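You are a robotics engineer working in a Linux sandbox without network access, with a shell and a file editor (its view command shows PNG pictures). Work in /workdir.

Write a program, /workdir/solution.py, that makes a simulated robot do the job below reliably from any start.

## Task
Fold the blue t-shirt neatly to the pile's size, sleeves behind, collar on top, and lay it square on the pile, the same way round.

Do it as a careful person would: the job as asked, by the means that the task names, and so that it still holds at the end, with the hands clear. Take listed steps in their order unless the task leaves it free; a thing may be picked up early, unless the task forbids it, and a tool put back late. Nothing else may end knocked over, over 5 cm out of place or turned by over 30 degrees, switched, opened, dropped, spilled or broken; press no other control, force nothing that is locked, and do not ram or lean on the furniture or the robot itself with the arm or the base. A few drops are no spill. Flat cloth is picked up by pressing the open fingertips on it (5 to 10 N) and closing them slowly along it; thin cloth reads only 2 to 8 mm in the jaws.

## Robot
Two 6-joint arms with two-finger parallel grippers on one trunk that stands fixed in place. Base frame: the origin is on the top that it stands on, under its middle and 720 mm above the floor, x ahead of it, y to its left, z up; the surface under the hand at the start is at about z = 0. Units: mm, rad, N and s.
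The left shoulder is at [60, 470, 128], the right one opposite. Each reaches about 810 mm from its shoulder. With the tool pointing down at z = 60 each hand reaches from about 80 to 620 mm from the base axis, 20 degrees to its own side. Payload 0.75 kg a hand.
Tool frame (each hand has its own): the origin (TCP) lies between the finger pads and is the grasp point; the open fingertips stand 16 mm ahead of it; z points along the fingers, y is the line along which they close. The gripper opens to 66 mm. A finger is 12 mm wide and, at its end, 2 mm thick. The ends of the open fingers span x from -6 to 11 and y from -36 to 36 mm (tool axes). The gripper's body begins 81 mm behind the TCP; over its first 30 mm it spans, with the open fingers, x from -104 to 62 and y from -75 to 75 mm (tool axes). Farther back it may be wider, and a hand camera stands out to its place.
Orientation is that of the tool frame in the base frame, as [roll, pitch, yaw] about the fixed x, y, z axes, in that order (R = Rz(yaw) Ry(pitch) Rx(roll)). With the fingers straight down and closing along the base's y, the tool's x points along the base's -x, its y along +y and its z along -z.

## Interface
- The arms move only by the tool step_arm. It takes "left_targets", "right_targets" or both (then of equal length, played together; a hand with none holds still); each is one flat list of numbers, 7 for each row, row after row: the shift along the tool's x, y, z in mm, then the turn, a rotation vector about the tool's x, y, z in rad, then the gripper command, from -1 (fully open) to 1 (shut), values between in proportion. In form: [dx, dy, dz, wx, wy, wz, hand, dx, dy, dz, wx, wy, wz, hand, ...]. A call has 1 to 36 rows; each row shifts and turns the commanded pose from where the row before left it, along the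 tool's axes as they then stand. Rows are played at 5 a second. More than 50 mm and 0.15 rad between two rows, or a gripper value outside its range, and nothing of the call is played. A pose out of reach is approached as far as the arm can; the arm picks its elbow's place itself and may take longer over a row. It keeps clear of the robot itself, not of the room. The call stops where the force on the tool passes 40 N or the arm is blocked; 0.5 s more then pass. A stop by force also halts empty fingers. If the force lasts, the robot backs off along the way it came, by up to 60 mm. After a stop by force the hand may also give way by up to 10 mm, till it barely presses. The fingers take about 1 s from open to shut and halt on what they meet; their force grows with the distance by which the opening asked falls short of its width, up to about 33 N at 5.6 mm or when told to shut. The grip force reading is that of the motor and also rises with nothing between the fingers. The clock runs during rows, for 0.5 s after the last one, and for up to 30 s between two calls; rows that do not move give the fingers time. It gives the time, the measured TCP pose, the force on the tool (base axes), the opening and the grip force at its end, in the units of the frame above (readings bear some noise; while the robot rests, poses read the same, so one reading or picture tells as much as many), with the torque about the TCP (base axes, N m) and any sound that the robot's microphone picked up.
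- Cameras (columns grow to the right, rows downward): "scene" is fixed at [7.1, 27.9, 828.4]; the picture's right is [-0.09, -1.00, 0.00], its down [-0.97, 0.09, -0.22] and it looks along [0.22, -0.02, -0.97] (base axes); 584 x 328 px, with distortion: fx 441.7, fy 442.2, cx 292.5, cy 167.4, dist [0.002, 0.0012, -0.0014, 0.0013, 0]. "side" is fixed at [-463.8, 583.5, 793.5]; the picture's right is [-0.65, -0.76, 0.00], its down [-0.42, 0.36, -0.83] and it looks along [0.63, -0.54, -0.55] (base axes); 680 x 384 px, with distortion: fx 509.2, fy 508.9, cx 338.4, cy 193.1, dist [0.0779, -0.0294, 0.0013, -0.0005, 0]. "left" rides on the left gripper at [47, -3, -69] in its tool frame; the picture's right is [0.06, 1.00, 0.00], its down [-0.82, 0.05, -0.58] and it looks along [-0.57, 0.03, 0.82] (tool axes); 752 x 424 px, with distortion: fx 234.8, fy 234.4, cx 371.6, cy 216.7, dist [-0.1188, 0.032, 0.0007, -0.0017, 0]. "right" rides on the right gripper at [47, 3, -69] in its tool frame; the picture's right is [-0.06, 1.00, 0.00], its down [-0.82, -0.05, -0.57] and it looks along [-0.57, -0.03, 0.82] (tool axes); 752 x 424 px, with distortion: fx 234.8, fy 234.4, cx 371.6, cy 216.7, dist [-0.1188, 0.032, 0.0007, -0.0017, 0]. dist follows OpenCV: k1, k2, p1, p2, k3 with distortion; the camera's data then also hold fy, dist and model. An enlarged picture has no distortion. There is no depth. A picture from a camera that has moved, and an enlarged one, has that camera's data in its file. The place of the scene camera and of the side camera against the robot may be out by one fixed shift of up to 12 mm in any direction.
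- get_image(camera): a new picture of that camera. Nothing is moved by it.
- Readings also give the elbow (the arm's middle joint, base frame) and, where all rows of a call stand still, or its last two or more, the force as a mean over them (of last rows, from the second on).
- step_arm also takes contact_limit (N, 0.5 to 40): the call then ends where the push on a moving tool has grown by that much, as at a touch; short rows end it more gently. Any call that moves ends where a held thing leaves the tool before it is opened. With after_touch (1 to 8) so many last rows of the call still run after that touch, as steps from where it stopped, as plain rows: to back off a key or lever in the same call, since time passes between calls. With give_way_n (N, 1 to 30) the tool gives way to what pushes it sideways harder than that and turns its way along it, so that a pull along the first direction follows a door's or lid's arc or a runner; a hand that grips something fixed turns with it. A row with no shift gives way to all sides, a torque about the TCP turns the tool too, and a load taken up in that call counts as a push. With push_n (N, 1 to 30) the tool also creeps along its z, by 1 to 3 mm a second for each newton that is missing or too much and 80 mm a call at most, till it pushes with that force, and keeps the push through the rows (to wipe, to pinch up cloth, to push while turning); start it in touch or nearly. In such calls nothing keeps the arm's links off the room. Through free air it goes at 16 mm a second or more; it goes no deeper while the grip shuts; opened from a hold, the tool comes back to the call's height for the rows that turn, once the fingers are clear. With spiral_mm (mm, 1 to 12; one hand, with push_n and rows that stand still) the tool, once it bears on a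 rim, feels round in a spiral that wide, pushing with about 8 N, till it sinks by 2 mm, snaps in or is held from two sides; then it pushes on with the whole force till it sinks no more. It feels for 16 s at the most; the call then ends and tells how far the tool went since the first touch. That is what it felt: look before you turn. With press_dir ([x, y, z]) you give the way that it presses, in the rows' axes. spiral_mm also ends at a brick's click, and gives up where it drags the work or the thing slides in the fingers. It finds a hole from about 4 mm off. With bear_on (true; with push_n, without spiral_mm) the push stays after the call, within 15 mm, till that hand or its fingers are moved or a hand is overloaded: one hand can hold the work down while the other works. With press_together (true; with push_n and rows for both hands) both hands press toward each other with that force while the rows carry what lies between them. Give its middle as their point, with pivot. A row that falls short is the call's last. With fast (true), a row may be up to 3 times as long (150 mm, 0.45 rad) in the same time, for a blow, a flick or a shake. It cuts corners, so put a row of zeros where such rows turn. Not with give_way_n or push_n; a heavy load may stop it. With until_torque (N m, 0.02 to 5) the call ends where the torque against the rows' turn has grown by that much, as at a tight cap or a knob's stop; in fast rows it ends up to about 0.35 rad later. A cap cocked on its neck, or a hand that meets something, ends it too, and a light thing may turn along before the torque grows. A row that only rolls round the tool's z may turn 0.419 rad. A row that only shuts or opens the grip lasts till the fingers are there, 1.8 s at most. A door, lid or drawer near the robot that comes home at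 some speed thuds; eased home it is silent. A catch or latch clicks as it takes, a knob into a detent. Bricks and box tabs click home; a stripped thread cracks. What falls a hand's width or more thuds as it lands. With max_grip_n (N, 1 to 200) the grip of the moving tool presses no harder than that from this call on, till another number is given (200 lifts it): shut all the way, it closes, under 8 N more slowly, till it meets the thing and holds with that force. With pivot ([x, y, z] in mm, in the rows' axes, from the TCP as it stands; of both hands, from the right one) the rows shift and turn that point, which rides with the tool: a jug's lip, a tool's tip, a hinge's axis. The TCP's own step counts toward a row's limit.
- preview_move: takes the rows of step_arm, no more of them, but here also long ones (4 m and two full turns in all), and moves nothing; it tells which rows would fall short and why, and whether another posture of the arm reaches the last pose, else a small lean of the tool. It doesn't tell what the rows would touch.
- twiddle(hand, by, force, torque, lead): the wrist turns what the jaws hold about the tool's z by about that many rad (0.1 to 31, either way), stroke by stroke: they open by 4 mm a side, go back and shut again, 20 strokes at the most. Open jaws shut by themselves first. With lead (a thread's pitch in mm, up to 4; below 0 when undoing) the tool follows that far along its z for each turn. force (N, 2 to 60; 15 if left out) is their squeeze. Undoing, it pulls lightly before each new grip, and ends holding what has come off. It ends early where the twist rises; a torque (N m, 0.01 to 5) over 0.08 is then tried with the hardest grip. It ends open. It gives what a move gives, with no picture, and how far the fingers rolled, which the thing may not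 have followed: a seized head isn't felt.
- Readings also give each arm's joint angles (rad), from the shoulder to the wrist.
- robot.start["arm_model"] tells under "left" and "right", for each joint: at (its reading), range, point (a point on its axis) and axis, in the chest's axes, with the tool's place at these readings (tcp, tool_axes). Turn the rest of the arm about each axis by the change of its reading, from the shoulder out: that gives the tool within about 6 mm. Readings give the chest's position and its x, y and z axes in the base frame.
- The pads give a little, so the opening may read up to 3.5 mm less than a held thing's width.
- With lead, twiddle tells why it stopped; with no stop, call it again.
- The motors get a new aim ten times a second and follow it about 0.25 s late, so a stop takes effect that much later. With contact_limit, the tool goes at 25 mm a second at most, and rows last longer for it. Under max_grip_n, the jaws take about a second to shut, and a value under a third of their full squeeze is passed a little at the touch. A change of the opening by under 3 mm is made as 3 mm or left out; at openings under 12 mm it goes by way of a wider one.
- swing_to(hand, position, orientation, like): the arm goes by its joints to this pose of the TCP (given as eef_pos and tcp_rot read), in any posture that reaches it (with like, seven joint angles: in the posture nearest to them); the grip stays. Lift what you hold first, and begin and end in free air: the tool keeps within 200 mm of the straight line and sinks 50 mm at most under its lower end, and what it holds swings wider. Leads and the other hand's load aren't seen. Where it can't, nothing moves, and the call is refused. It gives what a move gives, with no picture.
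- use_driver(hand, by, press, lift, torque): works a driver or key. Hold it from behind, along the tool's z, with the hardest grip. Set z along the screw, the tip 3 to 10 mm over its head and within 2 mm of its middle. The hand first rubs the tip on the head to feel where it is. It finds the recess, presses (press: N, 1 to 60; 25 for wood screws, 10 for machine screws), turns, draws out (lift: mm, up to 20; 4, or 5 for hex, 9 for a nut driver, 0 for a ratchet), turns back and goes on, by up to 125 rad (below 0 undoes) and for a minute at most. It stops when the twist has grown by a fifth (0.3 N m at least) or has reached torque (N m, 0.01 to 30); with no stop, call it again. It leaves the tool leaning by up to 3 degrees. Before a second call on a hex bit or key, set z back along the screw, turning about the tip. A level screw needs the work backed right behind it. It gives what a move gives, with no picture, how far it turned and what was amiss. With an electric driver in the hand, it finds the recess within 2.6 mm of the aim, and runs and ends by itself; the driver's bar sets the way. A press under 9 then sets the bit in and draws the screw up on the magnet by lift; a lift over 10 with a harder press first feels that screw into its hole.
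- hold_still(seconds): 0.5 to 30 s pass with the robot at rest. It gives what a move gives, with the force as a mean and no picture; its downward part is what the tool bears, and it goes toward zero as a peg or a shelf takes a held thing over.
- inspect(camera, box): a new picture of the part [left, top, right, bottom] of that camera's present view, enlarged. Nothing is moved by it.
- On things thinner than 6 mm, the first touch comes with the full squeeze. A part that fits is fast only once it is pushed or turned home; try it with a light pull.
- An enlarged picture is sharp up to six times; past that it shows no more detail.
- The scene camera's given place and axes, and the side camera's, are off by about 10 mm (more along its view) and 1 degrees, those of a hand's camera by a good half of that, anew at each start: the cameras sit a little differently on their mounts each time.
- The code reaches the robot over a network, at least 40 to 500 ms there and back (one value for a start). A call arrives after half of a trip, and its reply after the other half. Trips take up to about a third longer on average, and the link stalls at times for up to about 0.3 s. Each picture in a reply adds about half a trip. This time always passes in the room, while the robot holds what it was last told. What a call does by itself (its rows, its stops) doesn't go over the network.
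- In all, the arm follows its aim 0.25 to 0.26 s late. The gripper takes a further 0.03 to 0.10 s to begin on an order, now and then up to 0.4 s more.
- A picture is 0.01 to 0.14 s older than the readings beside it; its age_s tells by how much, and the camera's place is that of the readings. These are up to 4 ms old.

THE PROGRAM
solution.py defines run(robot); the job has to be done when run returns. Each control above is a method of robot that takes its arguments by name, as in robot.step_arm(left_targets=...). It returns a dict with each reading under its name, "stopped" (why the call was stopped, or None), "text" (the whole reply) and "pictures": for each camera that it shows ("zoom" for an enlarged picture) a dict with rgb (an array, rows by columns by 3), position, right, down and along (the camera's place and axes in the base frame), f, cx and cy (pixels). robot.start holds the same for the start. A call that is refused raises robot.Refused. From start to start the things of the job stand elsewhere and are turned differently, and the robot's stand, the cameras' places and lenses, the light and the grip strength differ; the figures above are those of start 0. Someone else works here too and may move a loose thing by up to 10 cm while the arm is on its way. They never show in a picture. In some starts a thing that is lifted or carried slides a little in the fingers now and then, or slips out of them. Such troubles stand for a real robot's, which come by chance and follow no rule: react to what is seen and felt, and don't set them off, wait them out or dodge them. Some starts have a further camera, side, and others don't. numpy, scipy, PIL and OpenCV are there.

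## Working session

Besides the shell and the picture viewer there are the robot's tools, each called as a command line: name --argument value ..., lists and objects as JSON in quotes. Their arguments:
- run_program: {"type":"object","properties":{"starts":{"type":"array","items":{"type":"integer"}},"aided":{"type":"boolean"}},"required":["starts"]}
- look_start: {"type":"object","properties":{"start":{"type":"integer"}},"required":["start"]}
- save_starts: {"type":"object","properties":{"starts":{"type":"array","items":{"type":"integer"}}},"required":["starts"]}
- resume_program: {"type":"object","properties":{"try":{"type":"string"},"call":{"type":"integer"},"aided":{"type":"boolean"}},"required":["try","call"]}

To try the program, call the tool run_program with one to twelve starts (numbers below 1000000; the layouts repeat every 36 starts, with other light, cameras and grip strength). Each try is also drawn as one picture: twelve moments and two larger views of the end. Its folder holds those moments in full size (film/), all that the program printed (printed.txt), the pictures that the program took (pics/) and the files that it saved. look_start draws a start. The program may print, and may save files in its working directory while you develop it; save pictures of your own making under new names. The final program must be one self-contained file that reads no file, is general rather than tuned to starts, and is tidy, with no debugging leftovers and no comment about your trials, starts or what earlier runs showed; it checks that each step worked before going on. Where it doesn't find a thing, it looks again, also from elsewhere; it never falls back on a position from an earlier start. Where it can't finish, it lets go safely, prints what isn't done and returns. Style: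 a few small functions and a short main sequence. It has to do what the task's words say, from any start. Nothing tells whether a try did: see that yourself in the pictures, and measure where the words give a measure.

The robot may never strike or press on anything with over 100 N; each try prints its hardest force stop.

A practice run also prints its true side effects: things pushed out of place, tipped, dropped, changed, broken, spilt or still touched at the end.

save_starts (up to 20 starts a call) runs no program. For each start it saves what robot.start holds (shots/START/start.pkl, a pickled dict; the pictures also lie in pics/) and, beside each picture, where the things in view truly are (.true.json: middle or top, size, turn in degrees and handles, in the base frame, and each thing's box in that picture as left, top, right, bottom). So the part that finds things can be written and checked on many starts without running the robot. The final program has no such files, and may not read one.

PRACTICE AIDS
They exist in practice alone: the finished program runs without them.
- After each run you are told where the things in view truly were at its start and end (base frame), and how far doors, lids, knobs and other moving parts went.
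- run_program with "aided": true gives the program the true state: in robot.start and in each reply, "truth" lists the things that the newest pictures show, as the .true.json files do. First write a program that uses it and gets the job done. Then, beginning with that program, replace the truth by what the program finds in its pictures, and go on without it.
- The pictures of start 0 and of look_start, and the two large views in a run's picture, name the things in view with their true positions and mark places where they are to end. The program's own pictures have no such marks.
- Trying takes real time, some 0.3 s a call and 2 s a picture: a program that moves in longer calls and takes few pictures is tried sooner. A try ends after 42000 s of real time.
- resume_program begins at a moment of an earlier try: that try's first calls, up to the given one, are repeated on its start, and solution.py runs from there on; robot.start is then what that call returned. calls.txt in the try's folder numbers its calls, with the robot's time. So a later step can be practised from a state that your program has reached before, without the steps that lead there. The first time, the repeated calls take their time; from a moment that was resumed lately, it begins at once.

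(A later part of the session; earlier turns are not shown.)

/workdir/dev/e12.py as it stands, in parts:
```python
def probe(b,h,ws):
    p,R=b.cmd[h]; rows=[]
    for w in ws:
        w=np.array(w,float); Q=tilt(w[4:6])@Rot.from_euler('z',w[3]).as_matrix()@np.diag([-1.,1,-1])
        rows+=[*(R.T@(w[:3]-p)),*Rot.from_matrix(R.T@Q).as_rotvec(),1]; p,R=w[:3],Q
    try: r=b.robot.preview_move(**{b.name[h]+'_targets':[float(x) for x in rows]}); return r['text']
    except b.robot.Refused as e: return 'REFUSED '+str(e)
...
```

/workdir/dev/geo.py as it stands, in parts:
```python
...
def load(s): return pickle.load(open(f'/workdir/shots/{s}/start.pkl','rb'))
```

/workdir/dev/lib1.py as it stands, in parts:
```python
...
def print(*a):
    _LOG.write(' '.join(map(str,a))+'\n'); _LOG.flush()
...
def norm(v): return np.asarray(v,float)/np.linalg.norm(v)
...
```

View /workdir/view/a.png

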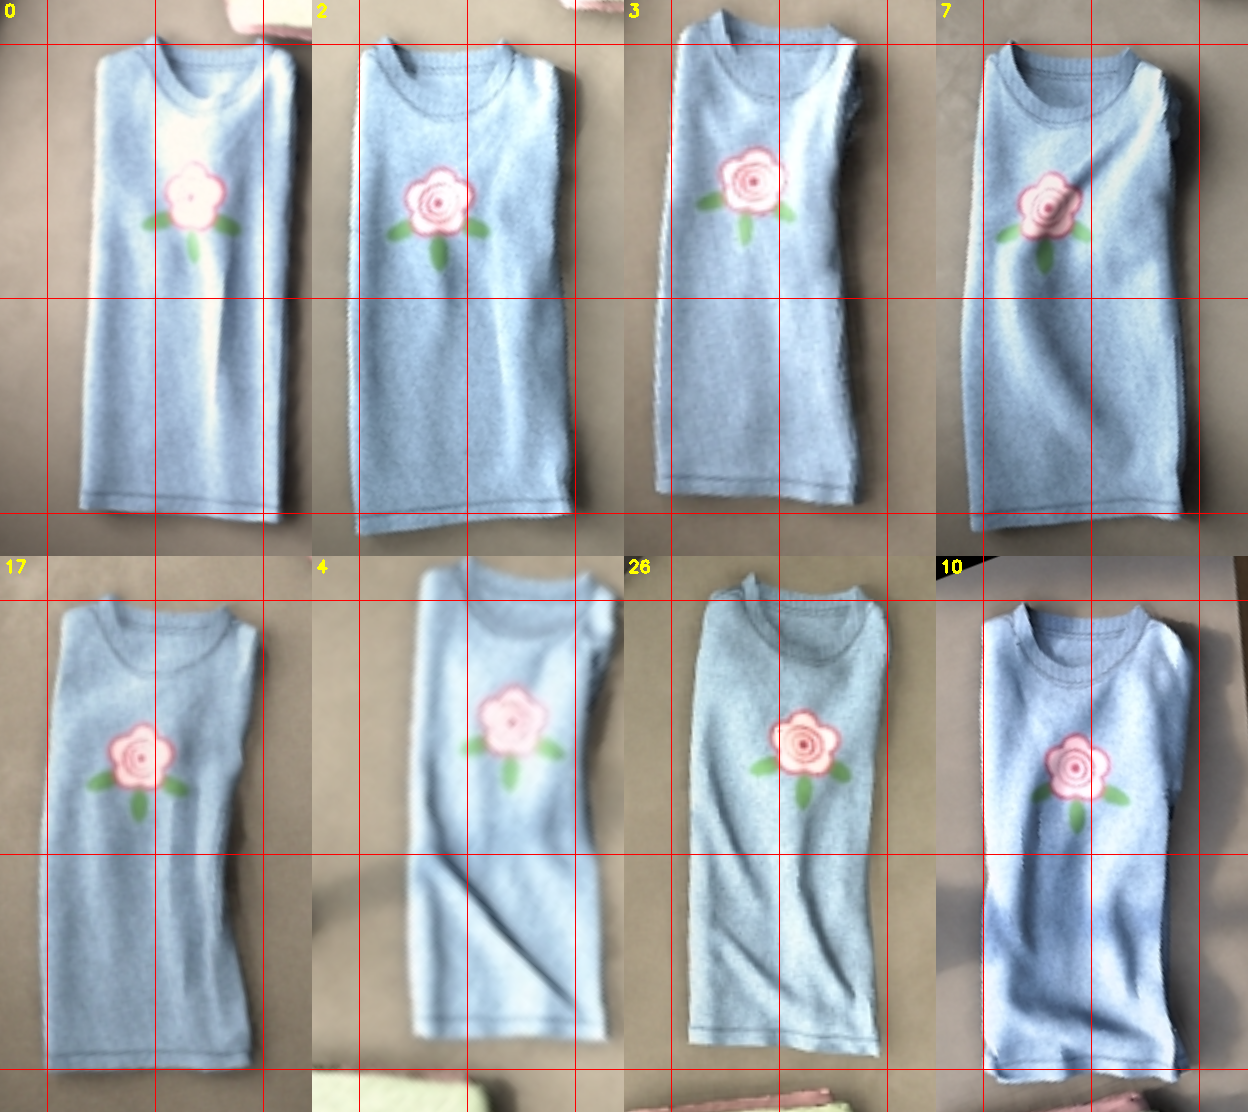

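```bash
cd /workdir; grep -hE "clock [0-9.]+ [a-zA-Z]" runs/0{08,09,10,11,12}_*/log.txt | sed -E 's/wall [0-9]+ clock [0-9.]+//' | sed -E 's/[0-9]+/#/g' | sort | uniq -c | sort -rn | head -30; grep -hE "SHORT|TEXT" runs/0{08,09,10,11,12}_*/log.txt | cut -c1-300 | sed -E 's/[0-9.]+/#/g' | sort | uniq -c | sort -rn | head -20
cat > dev/r1.py <<'E'
import pickle,glob,numpy as np,re
SH={'N':np.array([60.,470,128]),'F':np.array([60.,-470,128])}
o=pickle.load(open(glob.glob('/workdir/runs/015_start5/probe.pkl')[0],'rb'))
rows=[]
for h,lean,roll,x,y,t in o:
    s=1 if h=='N' else -1; tv=np.array([-roll,-s*lean]); a=np.linalg.norm(tv); z=np.array([*(tv/a*np.sin(a)),-np.cos(a)]); w=np.array([x,y,70])-200*z
    m=re.search(r'row 2: ([^;]*); short by ([\d.]+) mm and ([\d.]+)',t)
    rows.append((h,lean,roll,x,y,round(np.linalg.norm(w-SH[h])),round(np.hypot(*(w-SH[h])[:2])),round(w[0]-np.interp(w[2],[100,420],[0,-100])),round(w[1]),(m.group(1)[-12:],m.group(2),m.group(3)) if m else 'ok'))
print('F sorted by wrist radius')
for r in sorted([r for r in rows if r[0]=='F' and r[6]<150],key=lambda r:r[6]): print(r)
print('N in reach, by pole distance')
for r in sorted([r for r in rows if r[0]=='N' and r[5]<596 and r[7]<135],key=lambda r:r[7])[::2]: print(r)
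E
python3 dev/r1.py
```

```text
      6 fold  stopped in row # (left hand): the force on the tool passed its limit at # N (the readings
      2 lay  stopped in row # (right hand): the force on the tool passed its limit at # N (the readin
      1 park  stopped in row # (right hand): the force on the tool passed its limit at # N (the reading
      1 over  stopped in row # (left hand): the force on the tool passed its limit at # N (the readings
      1 lift#  stopped in row # (right hand): the held thing left the tool; the commanded pose is now th
      1 lift  stopped in row # (right hand): the held thing left the tool; the commanded pose is now th
      1 lay  stopped in row # (left hand): the force on the tool passed its limit at # N (the reading
      1 lay  stopped in row # (left hand): the arm was blocked (hand on something outside); the comman
      1 fold  stopped in row # (right hand): the force on the tool passed its limit at # N (the reading
     67     TEXT stops so far: #, the hardest at # N
     32     SHORT 
     15     TEXT hardest press of base, trunk or arm so far: # N stops so far: #, the hardest at # N
      6     TEXT stops so far: #, the hardest at # N stopped in row # (left hand): the force on the tool passed its limit at # N (the readings are from after the stop); the commanded pose is now the measured one
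      5     TEXT hardest press of base, trunk or arm so far: # N stops so far: #
      3     TEXT stopped in row # (right hand): the force on the tool passed its limit at # N (the readings are from after the stop) (hand on the other arm); the commanded pose is now the measured one
      2     TEXT stopped in row # (right hand): the held thing left the tool; the commanded pose is now the measured one
      1     TEXT stops so far: #, the hardest at # N stopped in row # (right hand): the force on the tool passed its limit at # N (the readings are from after the stop); the commanded pose is now the measured one
      1     TEXT stopped in row # (left hand): the force on the tool passed its limit at # N (the readings are from after the stop); the commanded pose is now the measured one
      1     TEXT hardest press of base, trunk or arm so far: # N stops so far: #, the hardest at # N stopped in row # (left hand): the force on the tool passed its limit at # N (the readings are from after the stop); the commanded pose is now the measured one
      1     TEXT hardest press of base, trunk or arm so far: # N stops so far: # stopped in row # (left hand): the arm was blocked (hand on something outside); the commanded pose is now the measured one
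F sorted by wrist radius
('F', 0.75, 0.4, 0, -350, 76, 17, 103, -483, ("robot's body", '98.0', '0.0'))
('F', 0.55, 0.4, 0, -350, 100, 23, 113, -452, ("robot's body", '65.0', '0.0'))
('F', 0.55, 0, 40, -350, 115, 25, 84, -455, ("robot's body", '42.0', '0.0'))
('F', 0.55, 0, 80, -350, 115, 25, 124, -455, ("robot's body", '26.0', '0.0'))
('F', 0.55, 0.4, 0, -390, 101, 26, 113, -492, ("robot's body", '118.0', '0.0'))
('F', 0.75, 0, 40, -350, 92, 26, 76, -486, ("robot's body", '110.0', '0.0'))
('F', 0.75, 0, 80, -350, 92, 26, 116, -486, ("robot's body", '84.0', '0.0'))
('F', 0.75, 0.4, 0, -310, 80, 29, 103, -443, ("robot's body", '52.0', '0.0'))
('F', 0.75, 0, 40, -310, 94, 31, 76, -446, ("robot's body", '29.0', '0.0'))
('F', 0.75, 0, 80, -310, 94, 31, 116, -446, ("robot's body", '22.0', '0.0'))
('F', 0.55, 0, 40, -390, 117, 32, 84, -495, ("robot's body", '106.0', '0.0'))
('F', 0.55, 0, 80, -390, 117, 32, 124, -495, ("robot's body", '89.0', '0.0'))
('F', 0.55, 0.4, -40, -350, 103, 32, 73, -452, ("robot's body", '101.0', '0.0'))
('F', 0.75, 0.4, -40, -350, 81, 32, 63, -483, ("robot's body", '134.0', '0.0'))
('F', 0.55, 0.4, -40, -390, 103, 34, 73, -492, ("robot's body", '152.0', '0.0'))
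('F', 0.25, 0, 40, -390, 141, 36, 91, -439, ("robot's body", '60.0', '0.0'))
('F', 0.25, 0, 80, -390, 141, 36, 131, -439, ("robot's body", '50.0', '0.0'))
('F', 0.25, 0.4, 0, -390, 125, 36, 123, -438, ("robot's body", '74.0', '0.0'))
('F', 0.25, 0.4, -40, -390, 126, 39, 83, -438, ("robot's body", '85.0', '0.0'))
('F', 0.75, 0.4, -40, -310, 84, 40, 63, -443, ('this posture', '25.0', '0.0'))
('F', 0.75, 0.4, 40, -350, 91, 52, 143, -483, ("robot's body", '89.0', '0.0'))
('F', 0.75, 0.4, 0, -390, 91, 54, 103, -523, ("robot's body", '137.0', '0.0'))
('F', 0.55, 0.4, 40, -350, 113, 57, 153, -452, ("robot's body", '44.0', '0.0'))
('F', 0.55, 0.4, 40, -390, 114, 58, 153, -492, ("robot's body", '80.0', '0.0'))
('F', 0.75, 0.4, 40, -310, 94, 58, 143, -443, ("robot's body", '31.0', '0.0'))
('F', 0.55, 0, 40, -310, 127, 59, 84, -415, 'ok')
('F', 0.55, 0, 80, -310, 127, 59, 124, -415, 'ok')
('F', 0.55, 0.4, 0, -310, 114, 60, 113, -412, 'ok')
('F', 0.75, 0, 40, -390, 107, 60, 76, -526, ("robot's body", '126.0', '0.0'))
('F', 0.75, 0, 80, -390, 107, 60, 116, -526, ("robot's body", '104.0', '0.0'))
('F', 0.75, 0.4, -40, -390, 95, 60, 63, -523, ("robot's body", '169.0', '0.0'))
('F', 0.55, 0, 0, -350, 128, 62, 44, -455, ("robot's body", '34.0', '0.0'))
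('F', 0.55, 0, 120, -350, 128, 62, 164, -455, ("robot's body", '6.0', '0.0'))
('F', 0.75, 0, 0, -350, 108, 62, 36, -486, ("robot's body", '121.0', '0.0'))
('F', 0.75, 0, 120, -350, 108, 62, 156, -486, ("robot's body", '48.0', '0.0'))
('F', 0.55, 0.4, -40, -310, 117, 64, 73, -412, 'ok')
('F', 0.25, 0.4, 40, -390, 137, 65, 163, -438, ("robot's body", '59.0', '0.0'))
('F', 0.55, 0, 0, -390, 130, 65, 44, -495, ("robot's body", '134.0', '0.0'))
('F', 0.55, 0, 120, -390, 130, 65, 164, -495, ("robot's body", '53.0', '0.0'))
('F', 0.75, 0, 0, -310, 109, 65, 36, -446, ("robot's body", '16.0', '0.0'))
('F', 0.75, 0, 120, -310, 109, 65, 156, -446, 'ok')
('F', 0.25, 0, 0, -390, 152, 67, 51, -439, ("robot's body", '60.0', '0.0'))
('F', 0.25, 0, 120, -390, 152, 67, 171, -439, ("robot's body", '38.0', '0.0'))
('F', 0.75, 0, 40, -270, 111, 67, 76, -406, ("robot's body", '5.0', '0.0'))
('F', 0.75, 0, 80, -270, 111, 67, 116, -406, 'ok')
('F', 0.75, 0.4, 0, -270, 101, 68, 103, -403, ("robot's body", '14.0', '0.0'))
('F', 0.25, 0, 40, -350, 154, 73, 91, -399, ("robot's body", '24.0', '0.0'))
('F', 0.25, 0, 80, -350, 154, 73, 131, -399, ("robot's body", '8.0', '0.0'))
('F', 0.75, 0.4, 40, -390, 104, 73, 143, -523, ("robot's body", '96.0', '0.0'))
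('F', 0.25, 0.4, 0, -350, 141, 74, 123, -398, ("robot's body", '34.0', '0.0'))
('F', 0.75, 0.4, -40, -270, 104, 74, 63, -403, 'ok')
('F', 0.25, 0.4, -40, -350, 142, 75, 83, -398, ("robot's body", '5.0', '0.0'))
('F', 0.55, 0.4, 40, -310, 126, 79, 153, -412, 'ok')
('F', 0.55, 0, 0, -310, 139, 82, 44, -415, 'ok')
('F', 0.55, 0, 120, -310, 139, 82, 164, -415, 'ok')
('F', 0.75, 0, 0, -390, 121, 82, 36, -526, ("robot's body", '152.0', '0.0'))
('F', 0.75, 0, 120, -390, 121, 82, 156, -526, ("robot's body", '68.0', '0.0'))
('F', 0.75, 0.4, 40, -270, 112, 84, 143, -403, ("robot's body", '11.0', '0.0'))
('F', 0.75, 0, 0, -270, 124, 87, 36, -406, ("robot's body", '3.0', '0.0'))
('F', 0.75, 0, 120, -270, 124, 87, 156, -406, 'ok')
('F', 0.25, 0.4, 40, -350, 151, 92, 163, -398, ("robot's body", '27.0', '0.0'))
('F', 0.75, 0.4, 80, -350, 118, 92, 183, -483, ("robot's body", '60.0', '0.0'))
('F', 0.25, 0, 0, -350, 164, 93, 51, -399, ("robot's body", '30.0', '0.0'))
('F', 0.25, 0, 120, -350, 164, 93, 171, -399, 'ok')
('F', 0.75, 0.4, 80, -310, 120, 95, 183, -443, ("robot's body", '9.0', '0.0'))
('F', 0.55, 0.4, 80, -350, 137, 96, 193, -452, ("robot's body", '26.0', '0.0'))
('F', 0.55, 0.4, 80, -390, 137, 96, 193, -492, ("robot's body", '59.0', '0.0'))
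('F', 0.55, 0, 40, -270, 149, 98, 84, -375, 'ok')
('F', 0.55, 0, 80, -270, 149, 98, 124, -375, 'ok')
('F', 0.55, 0.4, 0, -270, 139, 99, 113, -372, 'ok')
('F', 0.55, 0, -40, -350, 151, 101, 4, -455, ("robot's body", '22.0', '0.0'))
('F', 0.55, 0, 160, -350, 151, 101, 204, -455, 'ok')
('F', 0.75, 0, -40, -350, 134, 101, -4, -486, ('he shoulder)', '148.0', '0.0'))
('F', 0.75, 0, 160, -350, 134, 101, 196, -486, ("robot's body", '5.0', '0.0'))
('F', 0.25, 0.4, 80, -390, 158, 102, 203, -438, ("robot's body", '50.0', '0.0'))
('F', 0.55, 0.4, -40, -270, 141, 102, 73, -372, 'ok')
('F', 0.55, 0, -40, -390, 153, 103, 4, -495, ("robot's body", '168.0', '0.0'))
('F', 0.55, 0, 160, -390, 153, 103, 204, -495, ("robot's body", '14.0', '0.0'))
('F', 0.75, 0, -40, -310, 136, 103, -4, -446, ("robot's body", '19.0', '0.0'))
('F', 0.75, 0, 160, -310, 136, 103, 196, -446, 'ok')
('F', 0.25, 0, -40, -390, 171, 105, 11, -439, ("robot's body", '61.0', '0.0'))
('F', 0.25, 0, 160, -390, 171, 105, 211, -439, ("robot's body", '9.0', '0.0'))
('F', 0.75, 0.4, 80, -390, 128, 105, 183, -523, ("robot's body", '71.0', '0.0'))
('F', 0.75, 0, 40, -230, 138, 106, 76, -366, 'ok')
('F', 0.75, 0, 80, -230, 138, 106, 116, -366, 'ok')
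('F', 0.75, 0.4, 0, -230, 131, 108, 103, -363, 'ok')
('F', 0.55, 0.4, 80, -310, 147, 111, 193, -412, 'ok')
('F', 0.75, 0.4, -40, -230, 134, 111, 63, -363, 'ok')
('F', 0.25, 0, 40, -310, 176, 112, 91, -359, 'ok')
('F', 0.25, 0, 80, -310, 176, 112, 131, -359, 'ok')
('F', 0.55, 0.4, 40, -270, 149, 112, 153, -372, 'ok')
('F', 0.25, 0.4, 0, -310, 165, 113, 123, -358, 'ok')
('F', 0.55, 0, 0, -270, 159, 113, 44, -375, 'ok')
('F', 0.55, 0, 120, -270, 159, 113, 164, -375, 'ok')
('F', 0.75, 0.4, 80, -270, 135, 113, 183, -403, 'ok')
('F', 0.25, 0.4, -40, -310, 166, 114, 83, -358, 'ok')
('F', 0.55, 0, -40, -310, 160, 114, 4, -415, 'ok')
('F', 0.55, 0, 160, -310, 160, 114, 204, -415, 'ok')
('F', 0.75, 0, -40, -390, 145, 115, -4, -526, ('he shoulder)', '182.0', '0.0'))
('F', 0.75, 0, 160, -390, 145, 115, 196, -526, ("robot's body", '20.0', '0.0'))
('F', 0.75, 0, -40, -270, 148, 119, -4, -406, 'ok')
('F', 0.75, 0, 160, -270, 148, 119, 196, -406, 'ok')
('F', 0.75, 0.4, 40, -230, 140, 119, 143, -363, 'ok')
('F', 0.75, 0, 0, -230, 149, 120, 36, -366, 'ok')
('F', 0.75, 0, 120, -230, 149, 120, 156, -366, 'ok')
('F', 0.25, 0.4, 80, -350, 170, 121, 203, -398, ("robot's body", '3.0', '0.0'))
('F', 0.25, 0, -40, -350, 183, 122, 11, -399, 'ok')
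('F', 0.25, 0, 160, -350, 183, 122, 211, -399, 'ok')
('F', 0.25, 0, 0, -310, 185, 126, 51, -359, 'ok')
('F', 0.25, 0, 120, -310, 185, 126, 171, -359, 'ok')
('F', 0.25, 0.4, 40, -310, 174, 126, 163, -358, 'ok')
('F', 0.75, 0.4, 120, -350, 151, 131, 223, -483, ("robot's body", '14.0', '0.0'))
('F', 0.75, 0.4, 120, -310, 153, 134, 223, -443, ("robot's body", '6.0', '0.0'))
('F', 0.55, 0.4, 120, -350, 167, 135, 233, -452, 'ok')
('F', 0.55, 0.4, 80, -270, 167, 136, 193, -372, 'ok')
('F', 0.55, 0.4, 120, -390, 167, 136, 233, -492, ("robot's body", '38.0', '0.0'))
('F', 0.55, 0, 40, -230, 177, 137, 84, -335, 'ok')
('F', 0.55, 0, 80, -230, 177, 137, 124, -335, 'ok')
('F', 0.55, 0, -40, -270, 178, 138, 4, -375, 'ok')
('F', 0.55, 0, 160, -270, 178, 138, 204, -375, 'ok')
('F', 0.55, 0.4, 0, -230, 170, 139, 113, -332, 'ok')
('F', 0.25, 0.4, 120, -390, 185, 141, 243, -438, ("robot's body", '44.0', '0.0'))
('F', 0.55, 0.4, -40, -230, 171, 141, 73, -332, 'ok')
('F', 0.75, 0.4, 80, -230, 159, 141, 183, -363, 'ok')
('F', 0.75, 0.4, 120, -390, 159, 141, 223, -523, ("robot's body", '37.0', '0.0'))
('F', 0.75, 0, -40, -230, 169, 144, -4, -366, 'ok')
('F', 0.75, 0, 160, -230, 169, 144, 196, -366, 'ok')
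('F', 0.55, 0.4, 120, -310, 176, 146, 233, -412, 'ok')
('F', 0.75, 0.4, 120, -270, 165, 147, 223, -403, 'ok')
('F', 0.25, 0.4, 80, -310, 191, 148, 203, -358, 'ok')
('F', 0.55, 0, 0, -230, 186, 148, 44, -335, 'ok')
('F', 0.55, 0, 120, -230, 186, 148, 164, -335, 'ok')
('F', 0.55, 0.4, 40, -230, 178, 148, 153, -332, 'ok')
('F', 0.25, 0, -40, -310, 202, 149, 11, -359, 'ok')
('F', 0.25, 0, 160, -310, 202, 149, 211, -359, 'ok')
N in reach, by pole distance
('N', 0.95, 0, -30, -110, 431, 427, -3, 53, ("robot's body", '110.0', '0.0'))
('N', 0.95, 0, -30, -190, 509, 505, -3, -27, ("robot's body", '42.0', '0.0'))
('N', 0.95, 0, -30, -270, 587, 584, -3, -107, ("robot's body", '61.0', '0.0'))
('N', 0.75, 0, -30, -150, 500, 492, 6, -14, ("robot's body", '41.0', '0.0'))
('N', 0.75, 0, -30, -230, 578, 571, 6, -94, ("robot's body", '52.0', '0.0'))
('N', 0.55, 0, -30, -150, 535, 523, 14, -45, ("robot's body", '33.0', '0.0'))
('N', 0.95, 0, 0, -110, 426, 422, 27, 53, ("robot's body", '79.0', '0.0'))
('N', 0.95, 0, 0, -190, 504, 501, 27, -27, ("robot's body", '11.0', '0.0'))
('N', 0.95, 0, 0, -270, 583, 580, 27, -107, 'ok')
('N', 0.75, 0, 0, -150, 495, 487, 36, -14, ("robot's body", '9.0', '0.0'))
('N', 0.75, 0, 0, -230, 574, 567, 36, -94, 'ok')
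('N', 0.95, 0.25, -30, -150, 465, 462, 38, 11, ("robot's body", '6.0', '0.0'))
('N', 0.95, 0.25, -30, -230, 544, 541, 38, -69, ("robot's body", '13.0', '0.0'))
('N', 0.55, 0, 0, -110, 492, 479, 44, -5, ("robot's body", '23.0', '0.0'))
('N', 0.55, 0, 0, -190, 570, 559, 44, -85, 'ok')
('N', 0.75, 0.25, -30, -150, 494, 487, 50, -15, 'ok')
('N', 0.75, 0.25, -30, -230, 573, 567, 50, -95, 'ok')
('N', 0.95, 0, 30, -150, 462, 458, 57, 13, ("robot's body", '5.0', '0.0'))
('N', 0.95, 0, 30, -230, 541, 538, 57, -67, 'ok')
('N', 0.55, 0.25, -30, -110, 490, 479, 59, -7, ("robot's body", '36.0', '0.0'))
('N', 0.55, 0.25, -30, -190, 568, 558, 59, -87, 'ok')
('N', 0.75, 0, 30, -150, 493, 485, 66, -14, 'ok')
('N', 0.75, 0, 30, -230, 571, 564, 66, -94, 'ok')
('N', 0.95, 0.25, 0, -150, 463, 459, 68, 11, 'ok')
('N', 0.95, 0.25, 0, -230, 542, 539, 68, -69, 'ok')
('N', 0.95, 0.5, -30, -110, 426, 425, 72, 46, ("robot's body", '68.0', '0.0'))
('N', 0.95, 0.5, -30, -190, 506, 505, 72, -34, 'ok')
('N', 0.95, 0.5, -30, -270, 586, 585, 72, -114, 'ok')
('N', 0.55, 0, 30, -150, 528, 516, 74, -45, 'ok')
('N', 0.75, 0.25, 0, -110, 453, 445, 80, 25, ("robot's body", '24.0', '0.0'))
('N', 0.75, 0.25, 0, -190, 532, 525, 80, -55, 'ok')
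('N', 0.75, 0.5, -30, -110, 454, 450, 86, 20, ("robot's body", '38.0', '0.0'))
('N', 0.75, 0.5, -30, -190, 534, 530, 86, -60, 'ok')
('N', 0.95, 0, 60, -110, 421, 417, 87, 53, ('this posture', '31.0', '0.0'))
('N', 0.95, 0, 60, -190, 501, 497, 87, -27, 'ok')
('N', 0.95, 0, 60, -270, 580, 577, 87, -107, 'ok')
('N', 0.55, 0.25, 0, -150, 528, 517, 89, -47, 'ok')
('N', 0.75, 0, 60, -110, 452, 444, 96, 26, 'ok')
('N', 0.75, 0, 60, -190, 531, 524, 96, -54, 'ok')
('N', 0.55, 0.5, -30, -110, 488, 480, 98, -10, ("robot's body", '20.0', '0.0'))
('N', 0.55, 0.5, -30, -190, 567, 560, 98, -90, 'ok')
('N', 0.95, 0.25, 30, -150, 462, 459, 98, 11, 'ok')
('N', 0.95, 0.25, 30, -230, 542, 539, 98, -69, 'ok')
('N', 0.95, 0.75, -30, -110, 434, 434, 99, 37, ("robot's body", '50.0', '0.0'))
('N', 0.95, 0.75, -30, -190, 514, 514, 99, -43, 'ok')
('N', 0.95, 0.75, -30, -270, 594, 594, 99, -123, 'ok')
('N', 0.95, 0.5, 0, -150, 466, 465, 102, 6, 'ok')
('N', 0.95, 0.5, 0, -230, 546, 545, 102, -74, 'ok')
('N', 0.55, 0, 60, -110, 489, 475, 104, -5, 'ok')
('N', 0.55, 0, 60, -190, 567, 555, 104, -85, 'ok')
('N', 0.75, 0.25, 30, -150, 492, 485, 110, -15, 'ok')
('N', 0.75, 0.25, 30, -230, 571, 565, 110, -95, 'ok')
('N', 0.75, 0.75, -30, -150, 499, 498, 115, -27, 'ok')
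('N', 0.75, 0.75, -30, -230, 579, 578, 115, -107, 'ok')
('N', 0.75, 0.5, 0, -150, 495, 490, 116, -20, 'ok')
('N', 0.75, 0.5, 0, -230, 574, 570, 116, -100, 'ok')
('N', 0.95, 0, 90, -150, 462, 458, 117, 13, 'ok')
('N', 0.95, 0, 90, -230, 541, 538, 117, -67, 'ok')
('N', 0.55, 0.25, 30, -110, 489, 477, 119, -7, 'ok')
('N', 0.55, 0.25, 30, -190, 567, 557, 119, -87, 'ok')
('N', 0.75, 0, 90, -150, 493, 485, 126, -14, 'ok')
('N', 0.75, 0, 90, -230, 571, 564, 126, -94, 'ok')
('N', 0.55, 0.75, -30, -150, 530, 527, 127, -55, 'ok')
('N', 0.55, 0.5, 0, -110, 489, 481, 128, -10, 'ok')
('N', 0.55, 0.5, 0, -190, 568, 561, 128, -90, 'ok')
('N', 0.95, 0.25, 60, -150, 464, 461, 128, 11, 'ok')
('N', 0.95, 0.25, 60, -230, 543, 541, 128, -69, 'ok')
('N', 0.95, 0.75, 0, -110, 437, 437, 129, 37, ("robot's body", '12.0', '0.0'))
('N', 0.95, 0.75, 0, -190, 516, 516, 129, -43, 'ok')
('N', 0.95, 0.5, 30, -110, 429, 428, 132, 46, ("robot's body", '5.0', '0.0'))
('N', 0.95, 0.5, 30, -190, 508, 507, 132, -34, 'ok')
('N', 0.95, 0.5, 30, -270, 588, 587, 132, -114, 'ok')
('N', 0.55, 0, 90, -150, 528, 516, 134, -45, 'ok')
```

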